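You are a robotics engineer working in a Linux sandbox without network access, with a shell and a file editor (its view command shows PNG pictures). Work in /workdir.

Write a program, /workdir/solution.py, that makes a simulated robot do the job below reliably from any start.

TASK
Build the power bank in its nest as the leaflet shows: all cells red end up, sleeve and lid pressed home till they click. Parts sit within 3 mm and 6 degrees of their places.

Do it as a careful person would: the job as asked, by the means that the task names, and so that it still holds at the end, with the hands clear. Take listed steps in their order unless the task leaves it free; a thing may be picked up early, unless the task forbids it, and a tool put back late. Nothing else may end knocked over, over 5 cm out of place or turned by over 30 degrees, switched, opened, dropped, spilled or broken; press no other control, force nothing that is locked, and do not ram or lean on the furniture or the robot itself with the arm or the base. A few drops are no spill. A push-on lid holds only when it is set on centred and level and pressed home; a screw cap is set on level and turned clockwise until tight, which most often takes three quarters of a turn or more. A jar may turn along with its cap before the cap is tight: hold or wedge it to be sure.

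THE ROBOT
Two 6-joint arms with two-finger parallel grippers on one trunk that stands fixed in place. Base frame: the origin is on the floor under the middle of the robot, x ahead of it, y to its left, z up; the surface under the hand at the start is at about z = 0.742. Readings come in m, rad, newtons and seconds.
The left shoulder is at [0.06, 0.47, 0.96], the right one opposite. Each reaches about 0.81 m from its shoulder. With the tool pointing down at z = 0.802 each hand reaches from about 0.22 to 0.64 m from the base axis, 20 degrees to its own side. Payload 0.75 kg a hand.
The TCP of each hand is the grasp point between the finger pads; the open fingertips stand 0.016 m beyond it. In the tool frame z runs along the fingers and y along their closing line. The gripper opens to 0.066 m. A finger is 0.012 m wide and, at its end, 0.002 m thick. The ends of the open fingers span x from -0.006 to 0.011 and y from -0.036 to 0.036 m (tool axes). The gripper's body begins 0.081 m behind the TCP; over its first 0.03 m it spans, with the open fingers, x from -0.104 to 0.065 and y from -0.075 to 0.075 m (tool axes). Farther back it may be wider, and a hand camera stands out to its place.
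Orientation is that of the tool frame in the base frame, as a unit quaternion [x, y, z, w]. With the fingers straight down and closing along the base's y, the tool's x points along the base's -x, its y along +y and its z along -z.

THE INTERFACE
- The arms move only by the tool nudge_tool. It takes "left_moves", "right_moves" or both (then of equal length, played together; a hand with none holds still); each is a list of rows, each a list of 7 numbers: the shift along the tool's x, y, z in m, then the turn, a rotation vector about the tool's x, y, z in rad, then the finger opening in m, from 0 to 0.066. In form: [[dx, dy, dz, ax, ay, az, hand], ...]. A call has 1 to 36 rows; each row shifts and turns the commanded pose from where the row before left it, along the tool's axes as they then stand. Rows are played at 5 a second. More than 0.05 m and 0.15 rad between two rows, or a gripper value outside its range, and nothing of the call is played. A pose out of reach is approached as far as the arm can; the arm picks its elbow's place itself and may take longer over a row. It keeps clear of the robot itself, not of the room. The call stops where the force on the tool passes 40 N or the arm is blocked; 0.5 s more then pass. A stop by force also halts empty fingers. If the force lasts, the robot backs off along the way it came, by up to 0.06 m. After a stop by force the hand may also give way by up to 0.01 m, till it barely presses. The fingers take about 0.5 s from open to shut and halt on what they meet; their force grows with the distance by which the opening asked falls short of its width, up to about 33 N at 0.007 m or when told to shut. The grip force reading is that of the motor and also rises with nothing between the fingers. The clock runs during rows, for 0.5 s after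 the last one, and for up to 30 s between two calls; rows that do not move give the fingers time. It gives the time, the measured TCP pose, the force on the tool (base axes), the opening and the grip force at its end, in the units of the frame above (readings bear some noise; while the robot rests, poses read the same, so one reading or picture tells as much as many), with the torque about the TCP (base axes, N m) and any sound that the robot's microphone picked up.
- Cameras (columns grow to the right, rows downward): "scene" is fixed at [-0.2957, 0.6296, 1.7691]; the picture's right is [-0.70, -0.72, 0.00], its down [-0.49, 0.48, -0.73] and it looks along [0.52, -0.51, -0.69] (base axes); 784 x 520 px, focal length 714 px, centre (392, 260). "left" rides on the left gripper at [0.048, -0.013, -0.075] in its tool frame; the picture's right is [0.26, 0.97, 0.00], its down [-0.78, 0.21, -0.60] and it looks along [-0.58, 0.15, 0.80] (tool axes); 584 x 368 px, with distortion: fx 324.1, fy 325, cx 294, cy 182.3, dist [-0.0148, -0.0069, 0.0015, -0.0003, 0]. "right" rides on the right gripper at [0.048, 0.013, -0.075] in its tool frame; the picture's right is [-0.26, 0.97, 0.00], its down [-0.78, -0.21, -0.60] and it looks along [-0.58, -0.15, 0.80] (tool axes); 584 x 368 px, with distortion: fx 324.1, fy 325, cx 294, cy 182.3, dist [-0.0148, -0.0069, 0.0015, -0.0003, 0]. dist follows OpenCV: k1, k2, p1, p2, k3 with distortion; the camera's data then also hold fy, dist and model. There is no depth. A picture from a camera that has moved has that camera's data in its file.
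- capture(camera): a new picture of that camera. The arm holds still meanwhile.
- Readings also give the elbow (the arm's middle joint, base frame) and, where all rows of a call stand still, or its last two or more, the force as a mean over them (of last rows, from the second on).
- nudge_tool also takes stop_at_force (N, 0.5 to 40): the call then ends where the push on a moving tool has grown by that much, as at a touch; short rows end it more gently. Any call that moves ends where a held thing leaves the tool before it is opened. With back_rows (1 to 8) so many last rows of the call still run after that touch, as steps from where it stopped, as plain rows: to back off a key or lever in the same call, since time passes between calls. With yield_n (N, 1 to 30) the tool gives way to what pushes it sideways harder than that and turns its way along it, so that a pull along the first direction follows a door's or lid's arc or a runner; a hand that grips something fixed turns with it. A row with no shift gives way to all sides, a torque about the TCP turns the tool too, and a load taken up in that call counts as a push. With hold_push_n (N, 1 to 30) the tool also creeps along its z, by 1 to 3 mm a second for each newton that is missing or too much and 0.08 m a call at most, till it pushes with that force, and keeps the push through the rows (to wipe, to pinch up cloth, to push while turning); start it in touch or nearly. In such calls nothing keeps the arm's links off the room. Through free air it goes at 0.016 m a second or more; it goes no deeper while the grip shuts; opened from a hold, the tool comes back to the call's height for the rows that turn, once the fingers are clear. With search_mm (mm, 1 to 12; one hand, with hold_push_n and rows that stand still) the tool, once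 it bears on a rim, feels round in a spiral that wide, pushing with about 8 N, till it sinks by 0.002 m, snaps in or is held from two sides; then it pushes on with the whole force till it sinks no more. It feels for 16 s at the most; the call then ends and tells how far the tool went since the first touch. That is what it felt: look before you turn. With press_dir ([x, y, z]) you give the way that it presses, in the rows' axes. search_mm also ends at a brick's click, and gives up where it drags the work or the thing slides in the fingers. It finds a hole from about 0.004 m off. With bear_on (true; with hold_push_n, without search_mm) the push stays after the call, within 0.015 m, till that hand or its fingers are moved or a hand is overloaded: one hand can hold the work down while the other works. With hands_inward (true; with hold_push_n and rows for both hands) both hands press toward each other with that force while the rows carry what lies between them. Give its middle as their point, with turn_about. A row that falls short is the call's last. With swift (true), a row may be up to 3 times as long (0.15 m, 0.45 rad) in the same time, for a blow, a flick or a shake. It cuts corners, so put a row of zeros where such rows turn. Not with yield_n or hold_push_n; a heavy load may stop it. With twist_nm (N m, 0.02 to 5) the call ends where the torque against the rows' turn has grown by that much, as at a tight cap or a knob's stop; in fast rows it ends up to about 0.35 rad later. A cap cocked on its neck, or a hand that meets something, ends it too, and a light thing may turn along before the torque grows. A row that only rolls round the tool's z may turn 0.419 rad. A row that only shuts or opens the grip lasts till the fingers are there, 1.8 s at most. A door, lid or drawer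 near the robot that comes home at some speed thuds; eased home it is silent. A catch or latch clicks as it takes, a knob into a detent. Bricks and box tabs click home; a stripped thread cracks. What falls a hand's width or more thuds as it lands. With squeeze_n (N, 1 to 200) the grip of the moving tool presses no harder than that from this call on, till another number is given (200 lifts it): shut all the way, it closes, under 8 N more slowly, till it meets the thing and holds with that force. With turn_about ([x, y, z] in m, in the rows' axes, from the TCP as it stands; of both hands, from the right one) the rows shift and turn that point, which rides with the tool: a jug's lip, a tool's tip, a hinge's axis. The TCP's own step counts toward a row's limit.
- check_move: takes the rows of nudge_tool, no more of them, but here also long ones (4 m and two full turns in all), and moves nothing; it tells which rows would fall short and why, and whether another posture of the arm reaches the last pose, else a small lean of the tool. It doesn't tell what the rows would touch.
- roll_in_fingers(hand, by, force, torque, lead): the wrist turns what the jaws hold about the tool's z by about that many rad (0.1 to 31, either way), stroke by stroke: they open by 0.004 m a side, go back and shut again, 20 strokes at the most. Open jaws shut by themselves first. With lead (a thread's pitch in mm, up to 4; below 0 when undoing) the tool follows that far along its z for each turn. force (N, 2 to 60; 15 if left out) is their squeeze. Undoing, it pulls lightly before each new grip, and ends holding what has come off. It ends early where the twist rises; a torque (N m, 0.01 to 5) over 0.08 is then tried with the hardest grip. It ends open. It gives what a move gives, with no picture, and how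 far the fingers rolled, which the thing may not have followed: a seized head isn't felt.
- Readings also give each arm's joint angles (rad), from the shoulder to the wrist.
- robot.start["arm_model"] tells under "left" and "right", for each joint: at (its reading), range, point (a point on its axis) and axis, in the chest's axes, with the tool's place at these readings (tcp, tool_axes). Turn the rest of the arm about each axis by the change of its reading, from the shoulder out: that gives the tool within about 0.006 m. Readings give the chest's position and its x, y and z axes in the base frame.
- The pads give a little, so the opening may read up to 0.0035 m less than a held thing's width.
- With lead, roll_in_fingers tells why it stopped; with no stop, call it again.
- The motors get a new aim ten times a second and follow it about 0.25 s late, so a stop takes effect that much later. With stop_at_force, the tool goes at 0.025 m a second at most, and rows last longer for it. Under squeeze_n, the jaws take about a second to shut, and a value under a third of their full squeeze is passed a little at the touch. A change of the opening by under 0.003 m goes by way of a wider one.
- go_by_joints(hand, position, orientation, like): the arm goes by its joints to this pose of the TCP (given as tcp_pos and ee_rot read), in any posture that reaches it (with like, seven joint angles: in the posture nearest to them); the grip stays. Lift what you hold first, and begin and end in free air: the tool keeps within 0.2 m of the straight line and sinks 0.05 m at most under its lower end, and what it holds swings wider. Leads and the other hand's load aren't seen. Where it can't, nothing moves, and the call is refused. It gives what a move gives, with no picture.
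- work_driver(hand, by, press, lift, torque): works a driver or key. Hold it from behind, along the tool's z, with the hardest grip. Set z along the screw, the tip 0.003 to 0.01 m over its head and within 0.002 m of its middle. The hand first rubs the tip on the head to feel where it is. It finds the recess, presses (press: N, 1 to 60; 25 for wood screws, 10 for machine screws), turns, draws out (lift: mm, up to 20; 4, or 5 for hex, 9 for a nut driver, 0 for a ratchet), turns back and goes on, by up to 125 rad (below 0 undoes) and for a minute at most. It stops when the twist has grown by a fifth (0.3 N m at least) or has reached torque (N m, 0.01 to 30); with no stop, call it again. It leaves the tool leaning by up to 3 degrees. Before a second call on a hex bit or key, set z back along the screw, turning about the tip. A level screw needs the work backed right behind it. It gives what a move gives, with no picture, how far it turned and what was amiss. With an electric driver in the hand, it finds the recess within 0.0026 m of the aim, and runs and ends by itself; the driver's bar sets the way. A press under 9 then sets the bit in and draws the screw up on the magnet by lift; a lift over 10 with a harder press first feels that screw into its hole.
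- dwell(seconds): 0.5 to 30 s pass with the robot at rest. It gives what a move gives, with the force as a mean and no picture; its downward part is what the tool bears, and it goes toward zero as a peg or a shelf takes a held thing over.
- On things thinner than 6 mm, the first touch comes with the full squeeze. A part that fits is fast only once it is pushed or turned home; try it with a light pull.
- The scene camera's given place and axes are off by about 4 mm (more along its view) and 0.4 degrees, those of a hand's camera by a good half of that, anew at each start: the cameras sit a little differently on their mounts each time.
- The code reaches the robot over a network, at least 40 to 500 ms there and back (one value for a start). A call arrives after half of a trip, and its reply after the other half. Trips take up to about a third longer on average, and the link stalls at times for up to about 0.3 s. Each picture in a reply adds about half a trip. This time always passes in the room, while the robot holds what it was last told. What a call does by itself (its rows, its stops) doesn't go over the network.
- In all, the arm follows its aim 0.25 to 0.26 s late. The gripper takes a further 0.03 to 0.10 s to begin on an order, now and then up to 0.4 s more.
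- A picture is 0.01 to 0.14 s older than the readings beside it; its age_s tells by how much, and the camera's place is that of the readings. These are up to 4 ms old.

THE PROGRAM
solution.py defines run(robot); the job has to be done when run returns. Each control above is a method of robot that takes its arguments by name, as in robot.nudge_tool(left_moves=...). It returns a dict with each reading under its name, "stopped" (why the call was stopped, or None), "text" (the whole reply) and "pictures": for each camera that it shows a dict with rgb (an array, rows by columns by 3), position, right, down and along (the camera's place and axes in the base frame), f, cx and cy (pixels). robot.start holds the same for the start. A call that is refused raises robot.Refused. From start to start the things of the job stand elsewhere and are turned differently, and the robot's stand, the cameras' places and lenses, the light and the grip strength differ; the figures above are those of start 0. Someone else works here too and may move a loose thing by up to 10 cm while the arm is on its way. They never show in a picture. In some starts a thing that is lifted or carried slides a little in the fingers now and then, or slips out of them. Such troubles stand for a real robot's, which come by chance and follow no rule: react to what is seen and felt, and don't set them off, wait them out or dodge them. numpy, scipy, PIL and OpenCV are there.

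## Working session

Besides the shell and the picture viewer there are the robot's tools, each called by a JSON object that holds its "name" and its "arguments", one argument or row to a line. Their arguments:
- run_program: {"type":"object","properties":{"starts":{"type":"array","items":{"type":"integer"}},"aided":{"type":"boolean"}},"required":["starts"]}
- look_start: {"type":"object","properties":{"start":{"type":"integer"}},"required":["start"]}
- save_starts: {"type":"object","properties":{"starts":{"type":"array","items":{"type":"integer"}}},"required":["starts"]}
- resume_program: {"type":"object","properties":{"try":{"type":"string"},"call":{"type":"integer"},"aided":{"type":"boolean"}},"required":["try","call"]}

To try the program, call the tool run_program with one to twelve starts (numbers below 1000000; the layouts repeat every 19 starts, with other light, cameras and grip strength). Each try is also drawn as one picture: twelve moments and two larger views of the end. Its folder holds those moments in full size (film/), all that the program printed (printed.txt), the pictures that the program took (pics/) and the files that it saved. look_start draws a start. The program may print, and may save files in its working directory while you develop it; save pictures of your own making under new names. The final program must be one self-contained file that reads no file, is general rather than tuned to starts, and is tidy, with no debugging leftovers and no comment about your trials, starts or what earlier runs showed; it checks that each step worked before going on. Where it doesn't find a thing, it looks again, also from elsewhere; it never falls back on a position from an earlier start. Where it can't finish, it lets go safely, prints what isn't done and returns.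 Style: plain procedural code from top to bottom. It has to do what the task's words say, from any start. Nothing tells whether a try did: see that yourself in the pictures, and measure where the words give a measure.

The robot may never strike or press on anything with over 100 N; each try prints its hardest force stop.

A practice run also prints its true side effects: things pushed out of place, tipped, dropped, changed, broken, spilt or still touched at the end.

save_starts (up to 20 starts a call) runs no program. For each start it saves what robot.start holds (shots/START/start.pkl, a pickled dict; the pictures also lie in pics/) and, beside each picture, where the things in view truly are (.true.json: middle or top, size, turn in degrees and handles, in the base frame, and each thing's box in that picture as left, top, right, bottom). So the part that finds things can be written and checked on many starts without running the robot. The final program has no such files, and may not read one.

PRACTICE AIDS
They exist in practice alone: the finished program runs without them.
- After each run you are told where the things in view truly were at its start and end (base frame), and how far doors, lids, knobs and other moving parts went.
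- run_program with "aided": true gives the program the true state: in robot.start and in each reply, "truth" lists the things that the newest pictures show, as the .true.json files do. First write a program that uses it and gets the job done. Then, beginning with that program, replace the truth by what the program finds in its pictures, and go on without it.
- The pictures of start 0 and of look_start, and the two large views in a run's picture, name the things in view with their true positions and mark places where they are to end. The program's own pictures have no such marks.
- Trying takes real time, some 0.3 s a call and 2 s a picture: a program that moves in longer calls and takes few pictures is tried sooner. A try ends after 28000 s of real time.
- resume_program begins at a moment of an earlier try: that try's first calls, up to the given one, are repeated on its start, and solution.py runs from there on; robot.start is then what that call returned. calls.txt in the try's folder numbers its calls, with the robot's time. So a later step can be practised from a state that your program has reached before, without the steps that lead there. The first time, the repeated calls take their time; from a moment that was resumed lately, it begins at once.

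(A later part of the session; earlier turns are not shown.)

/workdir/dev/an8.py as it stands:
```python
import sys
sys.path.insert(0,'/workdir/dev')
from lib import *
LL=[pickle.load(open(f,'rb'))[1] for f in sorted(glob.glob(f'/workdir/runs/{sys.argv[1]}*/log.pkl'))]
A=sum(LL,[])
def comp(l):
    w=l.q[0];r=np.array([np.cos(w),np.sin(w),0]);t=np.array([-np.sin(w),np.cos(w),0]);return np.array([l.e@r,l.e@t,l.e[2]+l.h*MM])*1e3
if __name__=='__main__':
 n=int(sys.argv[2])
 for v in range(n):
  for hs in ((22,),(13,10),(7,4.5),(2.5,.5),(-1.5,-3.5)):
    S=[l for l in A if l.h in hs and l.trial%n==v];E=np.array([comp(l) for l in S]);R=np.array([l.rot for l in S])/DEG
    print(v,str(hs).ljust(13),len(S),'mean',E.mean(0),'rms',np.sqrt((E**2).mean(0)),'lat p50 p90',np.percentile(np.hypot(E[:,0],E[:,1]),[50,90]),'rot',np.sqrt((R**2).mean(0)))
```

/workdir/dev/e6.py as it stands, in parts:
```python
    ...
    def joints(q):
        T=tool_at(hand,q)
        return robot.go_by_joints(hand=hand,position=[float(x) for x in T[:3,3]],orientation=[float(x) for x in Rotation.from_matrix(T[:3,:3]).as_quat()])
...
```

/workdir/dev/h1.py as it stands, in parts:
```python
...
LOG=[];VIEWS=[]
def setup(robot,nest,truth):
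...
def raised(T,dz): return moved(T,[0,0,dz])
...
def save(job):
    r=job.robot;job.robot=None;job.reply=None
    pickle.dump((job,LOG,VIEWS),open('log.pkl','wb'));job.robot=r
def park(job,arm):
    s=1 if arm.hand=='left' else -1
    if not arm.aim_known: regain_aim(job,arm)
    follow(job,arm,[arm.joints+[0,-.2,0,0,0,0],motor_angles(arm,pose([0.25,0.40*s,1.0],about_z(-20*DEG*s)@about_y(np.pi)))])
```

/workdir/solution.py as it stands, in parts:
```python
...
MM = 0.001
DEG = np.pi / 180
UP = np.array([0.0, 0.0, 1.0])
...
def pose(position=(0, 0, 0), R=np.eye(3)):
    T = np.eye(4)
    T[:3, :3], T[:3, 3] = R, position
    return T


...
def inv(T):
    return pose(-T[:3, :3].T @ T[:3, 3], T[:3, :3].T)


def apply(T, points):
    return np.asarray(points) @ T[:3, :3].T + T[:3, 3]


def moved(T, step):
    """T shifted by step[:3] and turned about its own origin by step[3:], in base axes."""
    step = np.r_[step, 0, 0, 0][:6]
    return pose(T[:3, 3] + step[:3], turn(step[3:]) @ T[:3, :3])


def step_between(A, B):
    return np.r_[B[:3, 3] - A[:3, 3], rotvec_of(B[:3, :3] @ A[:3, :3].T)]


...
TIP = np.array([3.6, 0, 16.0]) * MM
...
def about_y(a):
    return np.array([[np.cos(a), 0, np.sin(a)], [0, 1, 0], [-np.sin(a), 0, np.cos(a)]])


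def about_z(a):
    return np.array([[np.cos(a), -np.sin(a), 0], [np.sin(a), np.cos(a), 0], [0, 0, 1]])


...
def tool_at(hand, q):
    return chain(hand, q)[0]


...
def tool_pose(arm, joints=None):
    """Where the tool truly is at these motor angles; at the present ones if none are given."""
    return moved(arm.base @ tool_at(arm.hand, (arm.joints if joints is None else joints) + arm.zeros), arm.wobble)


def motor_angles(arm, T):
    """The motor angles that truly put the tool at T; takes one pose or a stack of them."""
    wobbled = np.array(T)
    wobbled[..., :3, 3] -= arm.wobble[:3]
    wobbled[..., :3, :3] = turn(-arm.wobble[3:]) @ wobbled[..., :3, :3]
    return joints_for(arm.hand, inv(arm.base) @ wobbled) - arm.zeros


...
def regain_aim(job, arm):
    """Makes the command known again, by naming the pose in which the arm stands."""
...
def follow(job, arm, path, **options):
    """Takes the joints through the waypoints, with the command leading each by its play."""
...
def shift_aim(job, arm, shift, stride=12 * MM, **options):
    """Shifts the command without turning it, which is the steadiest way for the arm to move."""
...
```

```bash
cd /workdir; cat > dev/e9.py <<'E'
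def run(robot):
    job=setup(robot,(0.40,0,0.748),[]);hand='right';arm=job.arms[hand];park(job,job.arms['left'])
    f=lambda v,s=1e3:' '.join('%4.1f'%(x*s) for x in v)
    goal=pose([.39,-.05,.88],about_z(90*DEG)@about_y(155*DEG))
    for tag,kw in (('yield',dict(yield_n=30)),('plain',{}),('twist',dict(twist_nm=5))):
        regain_aim(job,arm)
        follow(job,arm,[motor_angles(arm,raised(goal,.065)),motor_angles(arm,raised(goal,.045))],rest=1)
        print(tag)
        for k in range(12):
            b=arm.joints;shift_aim(job,arm,np.array([0,0,-3*MM]),**kw)
            print(f(arm.aim-arm.joints),'|',f(step_between(tool_at(hand,b),tool_at(hand,arm.joints))[:3]),job.reply['t'])
E
cat src/*.py dev/h1.py dev/e9.py > solution.py
```

```text
(no output)
```

{"name": "run_program", "arguments": {
  "starts": [18]
}}

```text
start 18: the program ran to its end; ended at 43 s after 47 calls; force stops 0; side effects: none; picture: runs/013_start18/film.png
truly, at the start (base frame, m): bottom cap middle [0.415, -0.129, 0.749], turned 170.0 degrees; green contact board middle [0.565, -0.17, 0.756], turned -90.0 degrees; cell cage middle [0.461, 0.342, 0.782], turned -3.0 degrees; cell middle [0.681, 0.365, 0.772], turned -4.0 degrees; cell middle [0.638, 0.288, 0.772], turned -69.0 degrees; cell middle [0.434, 0.165, 0.774], turned -125.0 degrees; cell middle [0.501, 0.182, 0.774], turned -52.0 degrees; cell middle [0.559, 0.209, 0.779], turned 71.0 degrees; cell middle [0.406, 0.106, 0.774], turned 179.0 degrees; blue contact board middle [0.565, -0.27, 0.759], turned -90.0 degrees; red control board middle [0.565, -0.37, 0.76], turned -90.0 degrees; power button middle [0.468, 0.069, 0.748], turned -109.0 degrees; sleeve middle [0.46, -0.379, 0.781], turned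 -62.0 degrees; port lid middle [0.434, -0.246, 0.749], turned 17.0 degrees; board rest middle [0.565, -0.27, 0.748], turned -90.0 degrees; cell stand middle [0.557, 0.269, 0.753], turned -89.0 degrees
truly, at the end (base frame, m): bottom cap middle [0.415, -0.129, 0.749], turned 170.0 degrees; green contact board middle [0.565, -0.17, 0.756], turned -90.0 degrees; cell cage middle [0.461, 0.342, 0.782], turned -3.0 degrees; cell middle [0.681, 0.365, 0.772], turned -4.0 degrees; cell middle [0.638, 0.288, 0.772], turned -69.0 degrees; cell middle [0.434, 0.165, 0.774], turned -125.0 degrees; cell middle [0.501, 0.182, 0.774], turned -52.0 degrees; cell middle [0.559, 0.209, 0.779], turned 71.0 degrees; cell middle [0.406, 0.106, 0.774], turned 179.0 degrees; blue contact board middle [0.565, -0.27, 0.759], turned -90.0 degrees; red control board middle [0.565, -0.37, 0.76], turned -90.0 degrees; power button middle [0.468, 0.069, 0.748], turned -109.0 degrees; sleeve middle [0.46, -0.379, 0.781], turned -62.0 degrees; port lid middle [0.434, -0.246, 0.749], turned 17.0 degrees; board rest middle [0.565, -0.27, 0.748], turned -90.0 degrees; leaflet middle [0.724, 0.0, 0.873], turned -90.0 degrees
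left jaws 0.97
right jaws 0.87
yield
 2.5 -6.9  1.6  6.2 -2.9  0.8 |  0.0  0.4 -3.4 10.1
 2.4 -6.5  1.6  6.2 -3.2  0.7 | -0.1 -0.0 -2.8 10.8
 2.5 -5.0 -2.3  5.9 -0.6  1.6 | -0.3 -0.5 -3.4 11.6
 2.5 -4.8 -2.0  6.2 -1.7  3.5 | -0.1 -0.1 -2.9 12.6
 3.1 -4.9 -2.0  5.6 -1.4  2.4 |  0.2 -0.1 -3.0 13.3
 3.0 -3.9 -2.6  6.4 -2.1  1.5 | -0.2 -0.2 -2.7 14.1
 3.1 -3.9 -2.5  5.0 -1.1  4.1 |  0.1  0.2 -2.9 14.9
 2.5 -4.6 -2.0  6.2 -0.5  2.3 |  0.0  0.2 -3.2 15.7
 2.5 -5.3 -0.0  7.3 -2.8  2.3 |  0.1 -0.0 -2.9 16.5
 2.6 -5.3 -0.9  6.5 -1.8  3.2 | -0.1 -0.0 -3.2 17.3
 2.6 -4.4 -2.6  6.8 -1.8  3.2 | -0.3 -0.4 -3.1 18.1
 2.3 -4.5 -2.4  6.3 -0.8  3.4 | -0.0  0.3 -2.9 18.9
plain
-2.6 -5.0  1.4 10.1 -8.7 -9.4 | -0.1  0.1 -3.0 22.1
-2.4 -5.8  2.6 10.1 -9.2 -9.6 |  0.2  0.1 -3.0 22.9
-2.2 -7.0  2.5  9.6 -7.7 -8.5 |  0.2  0.1 -3.6 23.7
-2.6 -7.6  4.1  9.9 -7.8 -9.4 |  0.1  0.4 -2.8 24.5
-2.3 -6.1  1.7  9.4 -7.9 -6.0 | -0.4 -0.5 -3.0 25.3
-2.6 -5.2 -0.3  9.5 -8.7 -6.2 | -0.6 -0.4 -3.2 26.1
-2.1 -6.1  1.5  8.1 -8.1 -4.2 |  0.5  0.4 -2.8 26.9
-2.2 -4.0  0.8  9.8 -8.1 -6.7 | -0.0 -0.2 -2.2 27.7
-2.3 -4.8  0.2 10.3 -7.0 -7.0 |  0.0 -0.1 -3.6 28.5
-2.6 -7.3  2.0 10.6 -8.5 -10.0 | -0.1  0.2 -3.8 29.3
-2.6 -7.0  3.1 10.3 -9.1 -7.2 |  0.1  0.2 -2.5 30.3
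-2.8 -8.5  6.5 10.9 -9.7 -8.3 |  0.5  0.6 -2.7 31.1
twist
 1.4 -12.4  1.7  4.6 -11.1  0.6 | -1.1 -1.0 -4.2 34.5
 1.6 -11.6  8.1  6.6 -14.6 -2.4 |  1.0  0.6 -0.7 35.2
 1.7 -9.8  9.1  8.6 -14.7 -3.4 |  0.4 -0.0 -1.8 36.0
 1.8 -10.8 10.4  9.2 -13.7 -3.9 |  0.5  0.2 -3.1 36.9
 1.8 -8.1  5.3  6.1 -9.2 -2.8 | -0.5 -0.1 -2.9 37.7
 1.5 -9.0  7.4  6.9 -11.1 -4.0 |  0.0  0.2 -2.9 38.5
 1.4 -5.9  2.2  6.2 -10.0 -1.9 | -0.9 -0.7 -3.0 39.3
 1.2 -7.2  3.8  7.3 -9.1 -5.3 |  0.4  0.3 -3.2 40.1
 1.1 -7.1  4.6  7.3 -10.0 -4.5 | -0.0  0.1 -2.7 40.9
 1.2 -10.8  7.9  7.4 -10.9 -4.5 |  0.4  0.4 -3.9 41.7
 1.2 -10.4  6.0  6.3 -8.3 -1.6 | -0.1  0.0 -3.3 42.5
 0.9 -13.5  8.6  6.4 -11.2 -2.2 | -0.2  0.2 -3.9 43.4
```

```bash
cd /workdir; cat > dev/e8.py <<'E'
def run(robot):
    job=setup(robot,(0.40,0,0.748),[]);rng=np.random.default_rng(int(robot.start['left_joint angles'][0]*1e4)%1000+int(abs(robot.start['left_wrist_force'][1])*10))
    try:
      for hand,sg in (('right',1),('left',-1)):
        arm=job.arms[hand];park(job,job.arms['left' if sg>0 else 'right'])
        for trial in range(16):
            while 1:
                t=rng.uniform(0,40);az=rng.uniform(50,100);fl=rng.random()<.4
                P=np.array([rng.uniform(.3,.43),sg*rng.uniform(-.1,.12),rng.uniform(.85,.86)])
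                goal=pose(P,about_z(az*sg*DEG)@about_y((180-t)*DEG)@about_z(np.pi*fl));q=motor_angles(arm,np.array([goal,raised(goal,.06)]))
                if not np.isnan(q).any() and 0.6<q[0,2]<1.4 and (abs(q)<2.9).all(): break
            point=TIP+inv(goal)[:3,:3]@[0,0,-rng.choice([0,0.045])];v=trial%4
            ax=about_z(q[0,0]);slope=(.2,.2,.3,.12)[v];slant=ax@[slope,slope,1];kw=dict(yield_n=30) if v==1 else {}
            def err(): return apply(goal,point)-apply(tool_pose(arm),point)
            def rec(tag,h,s,before,want): LOG.append(Record(tag=tag,hand=hand,trial=trial,h=h,s=s,aim=arm.aim.copy(),q=arm.joints.copy(),before=before,e=err()+max(-err()[2],0)*slant*(1,1,0),want=want,rot=step_between(tool_pose(arm),goal)[3:],learnt=arm.learnt.copy(),point=point,tilt=t,F=job.reply[hand+'_wrist_force'],M=job.reply[hand+'_moment']))
            b=arm.joints;follow(job,arm,[motor_angles(arm,moved(goal,slant*.065)),motor_angles(arm,moved(goal,slant*.045))],rest=1);rec('far',45,None,b,None)
            goal=moved(goal,rng.normal(size=6)*np.repeat([1.5*MM,.5*DEG],3))
            for h in (32,22):
                b=arm.joints;follow(job,arm,[motor_angles(arm,moved(goal,slant*h*MM))],stride=14*MM);rec('joint',h,None,b,None)
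            goal=moved(goal,rng.normal(size=3)*.3*MM)
            for h in (17,13,10,7,4.5,2.5,0.5,-1.5,-3.5):
                want=err()+(slant if h>0 else UP)*h*MM;s=ax@np.minimum(want@ax,0)
                b=arm.joints;shift_aim(job,arm,s,**kw);rec('shift',h,s,b,want)
    finally: save(job)
E
cat src/*.py dev/h1.py dev/e8.py > solution.py
```

```text
(no output)
```

{"name": "run_program", "arguments": {
  "starts": [18,13]
}}

```text
start 18: the program crashed; ended at 5 s after 5 calls; force stops 0; side effects: none; picture: runs/014_start18/film.png
truly, at the start (base frame, m): bottom cap middle [0.415, -0.129, 0.749], turned 170.0 degrees; green contact board middle [0.565, -0.17, 0.756], turned -90.0 degrees; cell cage middle [0.461, 0.342, 0.782], turned -3.0 degrees; cell middle [0.681, 0.365, 0.772], turned -4.0 degrees; cell middle [0.638, 0.288, 0.772], turned -69.0 degrees; cell middle [0.434, 0.165, 0.774], turned -125.0 degrees; cell middle [0.501, 0.182, 0.774], turned -52.0 degrees; cell middle [0.559, 0.209, 0.779], turned 71.0 degrees; cell middle [0.406, 0.106, 0.774], turned 179.0 degrees; blue contact board middle [0.565, -0.27, 0.759], turned -90.0 degrees; red control board middle [0.565, -0.37, 0.76], turned -90.0 degrees; power button middle [0.468, 0.069, 0.748], turned -109.0 degrees; sleeve middle [0.46, -0.379, 0.781], turned -62.0 degrees; port lid middle [0.434, -0.246, 0.749], turned 17.0 degrees; board rest middle [0.565, -0.27, 0.748], turned -90.0 degrees; cell stand middle [0.557, 0.269, 0.753], turned -89.0 degrees
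truly, at the end (base frame, m): bottom cap middle [0.415, -0.129, 0.749], turned 170.0 degrees; green contact board middle [0.565, -0.17, 0.756], turned -90.0 degrees; cell cage middle [0.461, 0.342, 0.782], turned -3.0 degrees; cell middle [0.681, 0.365, 0.772], turned -4.0 degrees; cell middle [0.638, 0.288, 0.772], turned -69.0 degrees; cell middle [0.434, 0.165, 0.774], turned -125.0 degrees; cell middle [0.501, 0.182, 0.774], turned -52.0 degrees; cell middle [0.559, 0.209, 0.779], turned 71.0 degrees; cell middle [0.406, 0.106, 0.774], turned 179.0 degrees; blue contact board middle [0.565, -0.27, 0.759], turned -90.0 degrees; red control board middle [0.565, -0.37, 0.76], turned -90.0 degrees; power button middle [0.468, 0.069, 0.748], turned -109.0 degrees; sleeve middle [0.46, -0.379, 0.781], turned -62.0 degrees; port lid middle [0.434, -0.246, 0.749], turned 17.0 degrees; board rest middle [0.565, -0.27, 0.748], turned -90.0 degrees; cell stand middle [0.557, 0.269, 0.753], turned -89.0 degrees
left jaws 0.97
right jaws 0.87
Traceback (most recent call last):
  File "solution.py", line 964, in run
    b=arm.joints;follow(job,arm,[motor_angles(arm,moved(goal,slant*.065)),motor_angles(arm,moved(goal,slant*.045))],rest=1);rec('far',45,None,b,None)
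                 ~~~~~~^^^^^^^^^^^^^^^^^^^^^^^^^^^^^^^^^^^^^^^^^^^^^^^^^^^^^^^^^^^^^^^^^^^^^^^^^^^^^^^^^^^^^^^^^^^^^^^^^^^^
  File "solution.py", line 770, in follow
    raise Trouble("the place is out of reach")
<run_path>.Trouble: the place is out of reach

start 13: the program crashed; ended at 78 s after 77 calls; force stops 0; side effects: none; picture: runs/014_start13/film.png
truly, at the start (base frame, m): bottom cap middle [0.432, -0.032, 0.749], turned -178.0 degrees; green contact board middle [0.564, -0.253, 0.756], turned -93.0 degrees; cell cage middle [0.439, 0.199, 0.782], turned -103.0 degrees; cell middle [0.654, 0.352, 0.749], turned -89.0 degrees; cell middle [0.601, 0.189, 0.774], turned 24.0 degrees; cell middle [0.457, 0.131, 0.774], turned -51.0 degrees; cell middle [0.547, 0.166, 0.779], turned 30.0 degrees; cell middle [0.595, -0.029, 0.751], turned -90.0 degrees; cell middle [0.412, -0.128, 0.774], turned 163.0 degrees; blue contact board middle [0.559, -0.353, 0.759], turned -93.0 degrees; red control board middle [0.555, -0.453, 0.76], turned -93.0 degrees; power button middle [0.487, -0.203, 0.748], turned -65.0 degrees; sleeve middle [0.442, -0.428, 0.781], turned 81.0 degrees; port lid middle [0.439, -0.284, 0.749], turned -115.0 degrees; board rest middle [0.559, -0.353, 0.748], turned -93.0 degrees; cell stand middle [0.547, 0.186, 0.753], turned -90.0 degrees
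truly, at the end (base frame, m): bottom cap middle [0.432, -0.032, 0.749], turned -178.0 degrees; green contact board middle [0.564, -0.253, 0.756], turned -93.0 degrees; cell cage middle [0.439, 0.199, 0.782], turned -103.0 degrees; cell middle [0.654, 0.352, 0.749], turned -89.0 degrees; cell middle [0.601, 0.189, 0.774], turned 24.0 degrees; cell middle [0.457, 0.131, 0.774], turned -51.0 degrees; cell middle [0.547, 0.166, 0.779], turned 30.0 degrees; cell middle [0.595, -0.029, 0.751], turned -90.0 degrees; cell middle [0.412, -0.128, 0.774], turned 163.0 degrees; blue contact board middle [0.559, -0.353, 0.759], turned -93.0 degrees; red control board middle [0.555, -0.453, 0.76], turned -93.0 degrees; power button middle [0.487, -0.203, 0.748], turned -65.0 degrees; sleeve middle [0.442, -0.428, 0.781], turned 81.0 degrees; port lid middle [0.439, -0.284, 0.749], turned -115.0 degrees; cell stand middle [0.547, 0.186, 0.753], turned -90.0 degrees; divider middle [0.336, 0.755, 0.787], turned 0.0 degrees
left jaws 0.89
right jaws 0.91
Traceback (most recent call last):
  File "solution.py", line 964, in run
    b=arm.joints;follow(job,arm,[motor_angles(arm,moved(goal,slant*.065)),motor_angles(arm,moved(goal,slant*.045))],rest=1);rec('far',45,None,b,None)
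                 ~~~~~~^^^^^^^^^^^^^^^^^^^^^^^^^^^^^^^^^^^^^^^^^^^^^^^^^^^^^^^^^^^^^^^^^^^^^^^^^^^^^^^^^^^^^^^^^^^^^^^^^^^^
  File "solution.py", line 770, in follow
    raise Trouble("the place is out of reach")
<run_path>.Trouble: the place is out of reach
```

```bash
cd /workdir; python dev/an8.py 014 4
```

```text
0 (22,)         2 mean [ 1.37 -1.03  2.49] rms [1.53 1.04 2.49] lat p50 p90 [1.74 2.26] rot [0.2  0.13 0.07]
0 (13, 10)      4 mean [ 0.38  0.31 -2.  ] rms [0.63 0.92 3.46] lat p50 p90 [0.82 1.64] rot [0.21 0.23 0.1 ]
0 (7, 4.5)      4 mean [-0.25  0.23 -1.75] rms [0.51 0.29 2.65] lat p50 p90 [0.44 0.86] rot [0.53 0.43 0.14]
0 (2.5, 0.5)    4 mean [ 0.24  0.54 -0.06] rms [0.44 0.66 0.63] lat p50 p90 [0.81 1.01] rot [0.59 0.38 0.04]
0 (-1.5, -3.5)  4 mean [-0.15  0.38 -1.23] rms [0.33 0.63 1.61] lat p50 p90 [0.36 1.08] rot [0.82 0.54 0.08]
1 (22,)         2 mean [ 1.57 -0.03  3.  ] rms [1.75 0.88 3.16] lat p50 p90 [1.84 2.39] rot [0.35 0.28 0.14]
1 (13, 10)      4 mean [ 0.63 -0.22  0.08] rms [0.79 0.42 0.3 ] lat p50 p90 [0.81 1.16] rot [0.38 0.26 0.23]
1 (7, 4.5)      4 mean [-0.04  0.68 -0.05] rms [0.3  0.81 0.33] lat p50 p90 [0.82 1.17] rot [0.38 0.14 0.23]
1 (2.5, 0.5)    4 mean [-0.01  0.12 -0.08] rms [0.3  0.32 0.67] lat p50 p90 [0.41 0.57] rot [0.36 0.15 0.24]
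1 (-1.5, -3.5)  4 mean [0.37 0.08 0.06] rms [0.45 0.54 0.54] lat p50 p90 [0.59 0.93] rot [0.43 0.17 0.21]
2 (22,)         1 mean [0.91 1.34 1.5 ] rms [0.91 1.34 1.5 ] lat p50 p90 [1.62 1.62] rot [0.24 0.24 0.13]
2 (13, 10)      2 mean [ 0.13 -0.6   0.94] rms [0.33 0.64 1.02] lat p50 p90 [0.67 0.87] rot [0.03 0.07 0.17]
2 (7, 4.5)      2 mean [ 0.38 -0.47 -0.36] rms [0.39 0.64 1.06] lat p50 p90 [0.71 0.9 ] rot [0.   0.03 0.08]
2 (2.5, 0.5)    2 mean [ 0.08  0.97 -1.47] rms [0.15 1.25 1.47] lat p50 p90 [1.02 1.61] rot [0.18 0.13 0.05]
2 (-1.5, -3.5)  2 mean [-0.    1.2  -1.27] rms [0.3  1.2  1.27] lat p50 p90 [1.24 1.28] rot [0.38 0.25 0.16]
3 (22,)         1 mean [1.08 0.93 2.55] rms [1.08 0.93 2.55] lat p50 p90 [1.42 1.42] rot [0.35 0.05 0.13]
3 (13, 10)      2 mean [ 1.02  0.37 -0.26] rms [1.02 0.37 0.36] lat p50 p90 [1.09 1.1 ] rot [0.59 0.19 0.13]
3 (7, 4.5)      2 mean [ 0.49 -0.48  0.4 ] rms [0.63 0.48 0.9 ] lat p50 p90 [0.76 0.94] rot [0.65 0.24 0.14]
3 (2.5, 0.5)    2 mean [ 0.58 -0.07 -0.06] rms [0.58 0.39 0.75] lat p50 p90 [0.7  0.73] rot [0.57 0.18 0.  ]
3 (-1.5, -3.5)  2 mean [-0.12  0.27  0.09] rms [0.13 0.27 0.13] lat p50 p90 [0.3  0.34] rot [0.56 0.16 0.03]
```

```bash
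cd /workdir; python - <<'E'
s=open('dev/e8.py').read()
s=s.replace("slope=(.2,.2,.3,.12)[v];slant=ax@[slope,slope,1];kw=dict(yield_n=30) if v==1 else {}","slope=(1,1,1.7,1.7)[v];slant=ax@[slope*.36*np.sin((q[0,2]-.2)/2),slope*.17,1];kw=dict(yield_n=30) if v%2 else {}")
s=s.replace("moved(goal,slant*.065)),motor_angles(arm,moved(goal,slant*.045))","moved(goal,slant*.045+UP*.02)),motor_angles(arm,moved(goal,slant*.045))")
s=s.replace("0.6<q[0,2]","0.7<q[0,2]")
open('dev/e8.py','w').write(s)
E
cat src/*.py dev/h1.py dev/e8.py > solution.py
```

```text
(no output)
```

{"name": "run_program", "arguments": {
  "starts": [18,13]
}}

```text
start 18: the program ran to its end; ended at 413 s after 390 calls; force stops 0; side effects: none; picture: runs/015_start18/film.png
truly, at the start (base frame, m): bottom cap middle [0.415, -0.129, 0.749], turned 170.0 degrees; green contact board middle [0.565, -0.17, 0.756], turned -90.0 degrees; cell cage middle [0.461, 0.342, 0.782], turned -3.0 degrees; cell middle [0.681, 0.365, 0.772], turned -4.0 degrees; cell middle [0.638, 0.288, 0.772], turned -69.0 degrees; cell middle [0.434, 0.165, 0.774], turned -125.0 degrees; cell middle [0.501, 0.182, 0.774], turned -52.0 degrees; cell middle [0.559, 0.209, 0.779], turned 71.0 degrees; cell middle [0.406, 0.106, 0.774], turned 179.0 degrees; blue contact board middle [0.565, -0.27, 0.759], turned -90.0 degrees; red control board middle [0.565, -0.37, 0.76], turned -90.0 degrees; power button middle [0.468, 0.069, 0.748], turned -109.0 degrees; sleeve middle [0.46, -0.379, 0.781], turned -62.0 degrees; port lid middle [0.434, -0.246, 0.749], turned 17.0 degrees; board rest middle [0.565, -0.27, 0.748], turned -90.0 degrees; cell stand middle [0.557, 0.269, 0.753], turned -89.0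 degrees
truly, at the end (base frame, m): bottom cap middle [0.415, -0.129, 0.749], turned 170.0 degrees; green contact board middle [0.565, -0.17, 0.756], turned -90.0 degrees; cell cage middle [0.461, 0.342, 0.782], turned -3.0 degrees; cell middle [0.681, 0.365, 0.772], turned -4.0 degrees; cell middle [0.638, 0.288, 0.772], turned -69.0 degrees; cell middle [0.434, 0.165, 0.774], turned -125.0 degrees; cell middle [0.501, 0.182, 0.774], turned -52.0 degrees; cell middle [0.559, 0.209, 0.779], turned 71.0 degrees; cell middle [0.406, 0.106, 0.774], turned 179.0 degrees; blue contact board middle [0.565, -0.27, 0.759], turned -90.0 degrees; red control board middle [0.565, -0.37, 0.76], turned -90.0 degrees; power button middle [0.468, 0.069, 0.748], turned -109.0 degrees; sleeve middle [0.46, -0.379, 0.781], turned -62.0 degrees; port lid middle [0.434, -0.246, 0.749], turned 17.0 degrees; board rest middle [0.565, -0.27, 0.748], turned -90.0 degrees; boxed phone middle [0.27, -0.675, 0.75], turned -88.0 degrees
left jaws 0.97
right jaws 0.86

start 13: the program ran to its end; ended at 393 s after 390 calls; force stops 0; side effects: none; picture: runs/015_start13/film.png
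truly, at the start (base frame, m): bottom cap middle [0.432, -0.032, 0.749], turned -178.0 degrees; green contact board middle [0.564, -0.253, 0.756], turned -93.0 degrees; cell cage middle [0.439, 0.199, 0.782], turned -103.0 degrees; cell middle [0.654, 0.352, 0.749], turned -89.0 degrees; cell middle [0.601, 0.189, 0.774], turned 24.0 degrees; cell middle [0.457, 0.131, 0.774], turned -51.0 degrees; cell middle [0.547, 0.166, 0.779], turned 30.0 degrees; cell middle [0.595, -0.029, 0.751], turned -90.0 degrees; cell middle [0.412, -0.128, 0.774], turned 163.0 degrees; blue contact board middle [0.559, -0.353, 0.759], turned -93.0 degrees; red control board middle [0.555, -0.453, 0.76], turned -93.0 degrees; power button middle [0.487, -0.203, 0.748], turned -65.0 degrees; sleeve middle [0.442, -0.428, 0.781], turned 81.0 degrees; port lid middle [0.439, -0.284, 0.749], turned -115.0 degrees; board rest middle [0.559, -0.353, 0.748], turned -93.0 degrees; cell stand middle [0.547, 0.186, 0.753], turned -90.0 degrees
truly, at the end (base frame, m): bottom cap middle [0.432, -0.032, 0.749], turned -178.0 degrees; green contact board middle [0.564, -0.253, 0.756], turned -93.0 degrees; cell cage middle [0.439, 0.199, 0.782], turned -103.0 degrees; cell middle [0.654, 0.352, 0.749], turned -89.0 degrees; cell middle [0.601, 0.189, 0.774], turned 24.0 degrees; cell middle [0.457, 0.131, 0.774], turned -51.0 degrees; cell middle [0.547, 0.166, 0.779], turned 30.0 degrees; cell middle [0.595, -0.029, 0.751], turned -90.0 degrees; cell middle [0.412, -0.128, 0.774], turned 163.0 degrees; blue contact board middle [0.559, -0.353, 0.759], turned -93.0 degrees; red control board middle [0.555, -0.453, 0.76], turned -93.0 degrees; power button middle [0.487, -0.203, 0.748], turned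 -65.0 degrees; sleeve middle [0.442, -0.428, 0.781], turned 81.0 degrees; port lid middle [0.439, -0.284, 0.749], turned -115.0 degrees; cell stand middle [0.547, 0.186, 0.753], turned -90.0 degrees; leaflet middle [0.724, -0.1, 0.873], turned -90.0 degrees
left jaws 0.89
right jaws 0.91
```

```bash
cd /workdir; python dev/an8.py 015 4
```

```text
0 (22,)         16 mean [ 1.08 -0.64  1.12] rms [1.46 1.29 1.9 ] lat p50 p90 [1.86 2.75] rot [0.26 0.16 0.15]
0 (13, 10)      32 mean [0.34 0.07 0.03] rms [0.68 0.46 0.8 ] lat p50 p90 [0.59 1.18] rot [0.29 0.15 0.16]
0 (7, 4.5)      32 mean [0.16 0.07 0.  ] rms [0.5  0.58 1.14] lat p50 p90 [0.64 1.08] rot [0.31 0.16 0.17]
0 (2.5, 0.5)    32 mean [ 0.16  0.06 -0.25] rms [0.53 0.46 0.86] lat p50 p90 [0.55 1.18] rot [0.33 0.18 0.17]
0 (-1.5, -3.5)  32 mean [ 0.5   0.31 -0.1 ] rms [0.79 0.46 1.23] lat p50 p90 [0.79 1.35] rot [0.37 0.22 0.16]
1 (22,)         16 mean [ 1.37 -0.48  0.35] rms [1.9  1.12 2.12] lat p50 p90 [1.5  3.13] rot [0.3  0.15 0.2 ]
1 (13, 10)      32 mean [ 0.73  0.2  -0.95] rms [1.15 0.61 2.13] lat p50 p90 [0.96 1.78] rot [0.47 0.33 0.19]
1 (7, 4.5)      32 mean [ 0.28  0.11 -0.43] rms [0.76 0.5  1.07] lat p50 p90 [0.63 1.31] rot [0.6  0.43 0.2 ]
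1 (2.5, 0.5)    32 mean [ 0.16  0.13 -0.23] rms [0.49 0.36 0.87] lat p50 p90 [0.49 0.93] rot [0.65 0.49 0.19]
1 (-1.5, -3.5)  32 mean [ 0.19  0.31 -0.23] rms [0.52 0.48 0.84] lat p50 p90 [0.54 1.08] rot [0.71 0.51 0.21]
2 (22,)         16 mean [ 1.08 -0.37  1.86] rms [1.89 1.6  3.48] lat p50 p90 [1.8 3.9] rot [0.47 0.24 0.14]
2 (13, 10)      32 mean [ 0.66 -0.05 -0.34] rms [1.57 0.72 1.4 ] lat p50 p90 [0.68 2.24] rot [0.53 0.23 0.15]
2 (7, 4.5)      32 mean [ 0.47  0.14 -0.39] rms [1.22 0.83 1.9 ] lat p50 p90 [0.81 1.92] rot [0.51 0.27 0.15]
2 (2.5, 0.5)    32 mean [ 0.35  0.12 -0.38] rms [0.59 0.51 1.45] lat p50 p90 [0.69 0.92] rot [0.5  0.3  0.19]
2 (-1.5, -3.5)  32 mean [-0.01  0.42 -1.23] rms [0.55 0.67 1.58] lat p50 p90 [0.81 1.14] rot [0.53 0.38 0.17]
3 (22,)         16 mean [1.46 0.08 1.28] rms [1.91 1.42 3.21] lat p50 p90 [2.02 3.48] rot [0.39 0.19 0.12]
3 (13, 10)      32 mean [ 0.53  0.25 -0.56] rms [1.05 0.72 1.14] lat p50 p90 [0.69 2.29] rot [0.4  0.23 0.13]
3 (7, 4.5)      32 mean [ 0.37 -0.12  0.02] rms [0.81 0.57 1.18] lat p50 p90 [0.75 1.69] rot [0.46 0.28 0.14]
3 (2.5, 0.5)    32 mean [ 0.24  0.11 -0.56] rms [0.57 0.52 1.24] lat p50 p90 [0.57 1.33] rot [0.46 0.31 0.16]
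3 (-1.5, -3.5)  32 mean [ 0.19  0.34 -0.76] rms [0.53 0.49 1.34] lat p50 p90 [0.59 1.06] rot [0.55 0.41 0.14]
```

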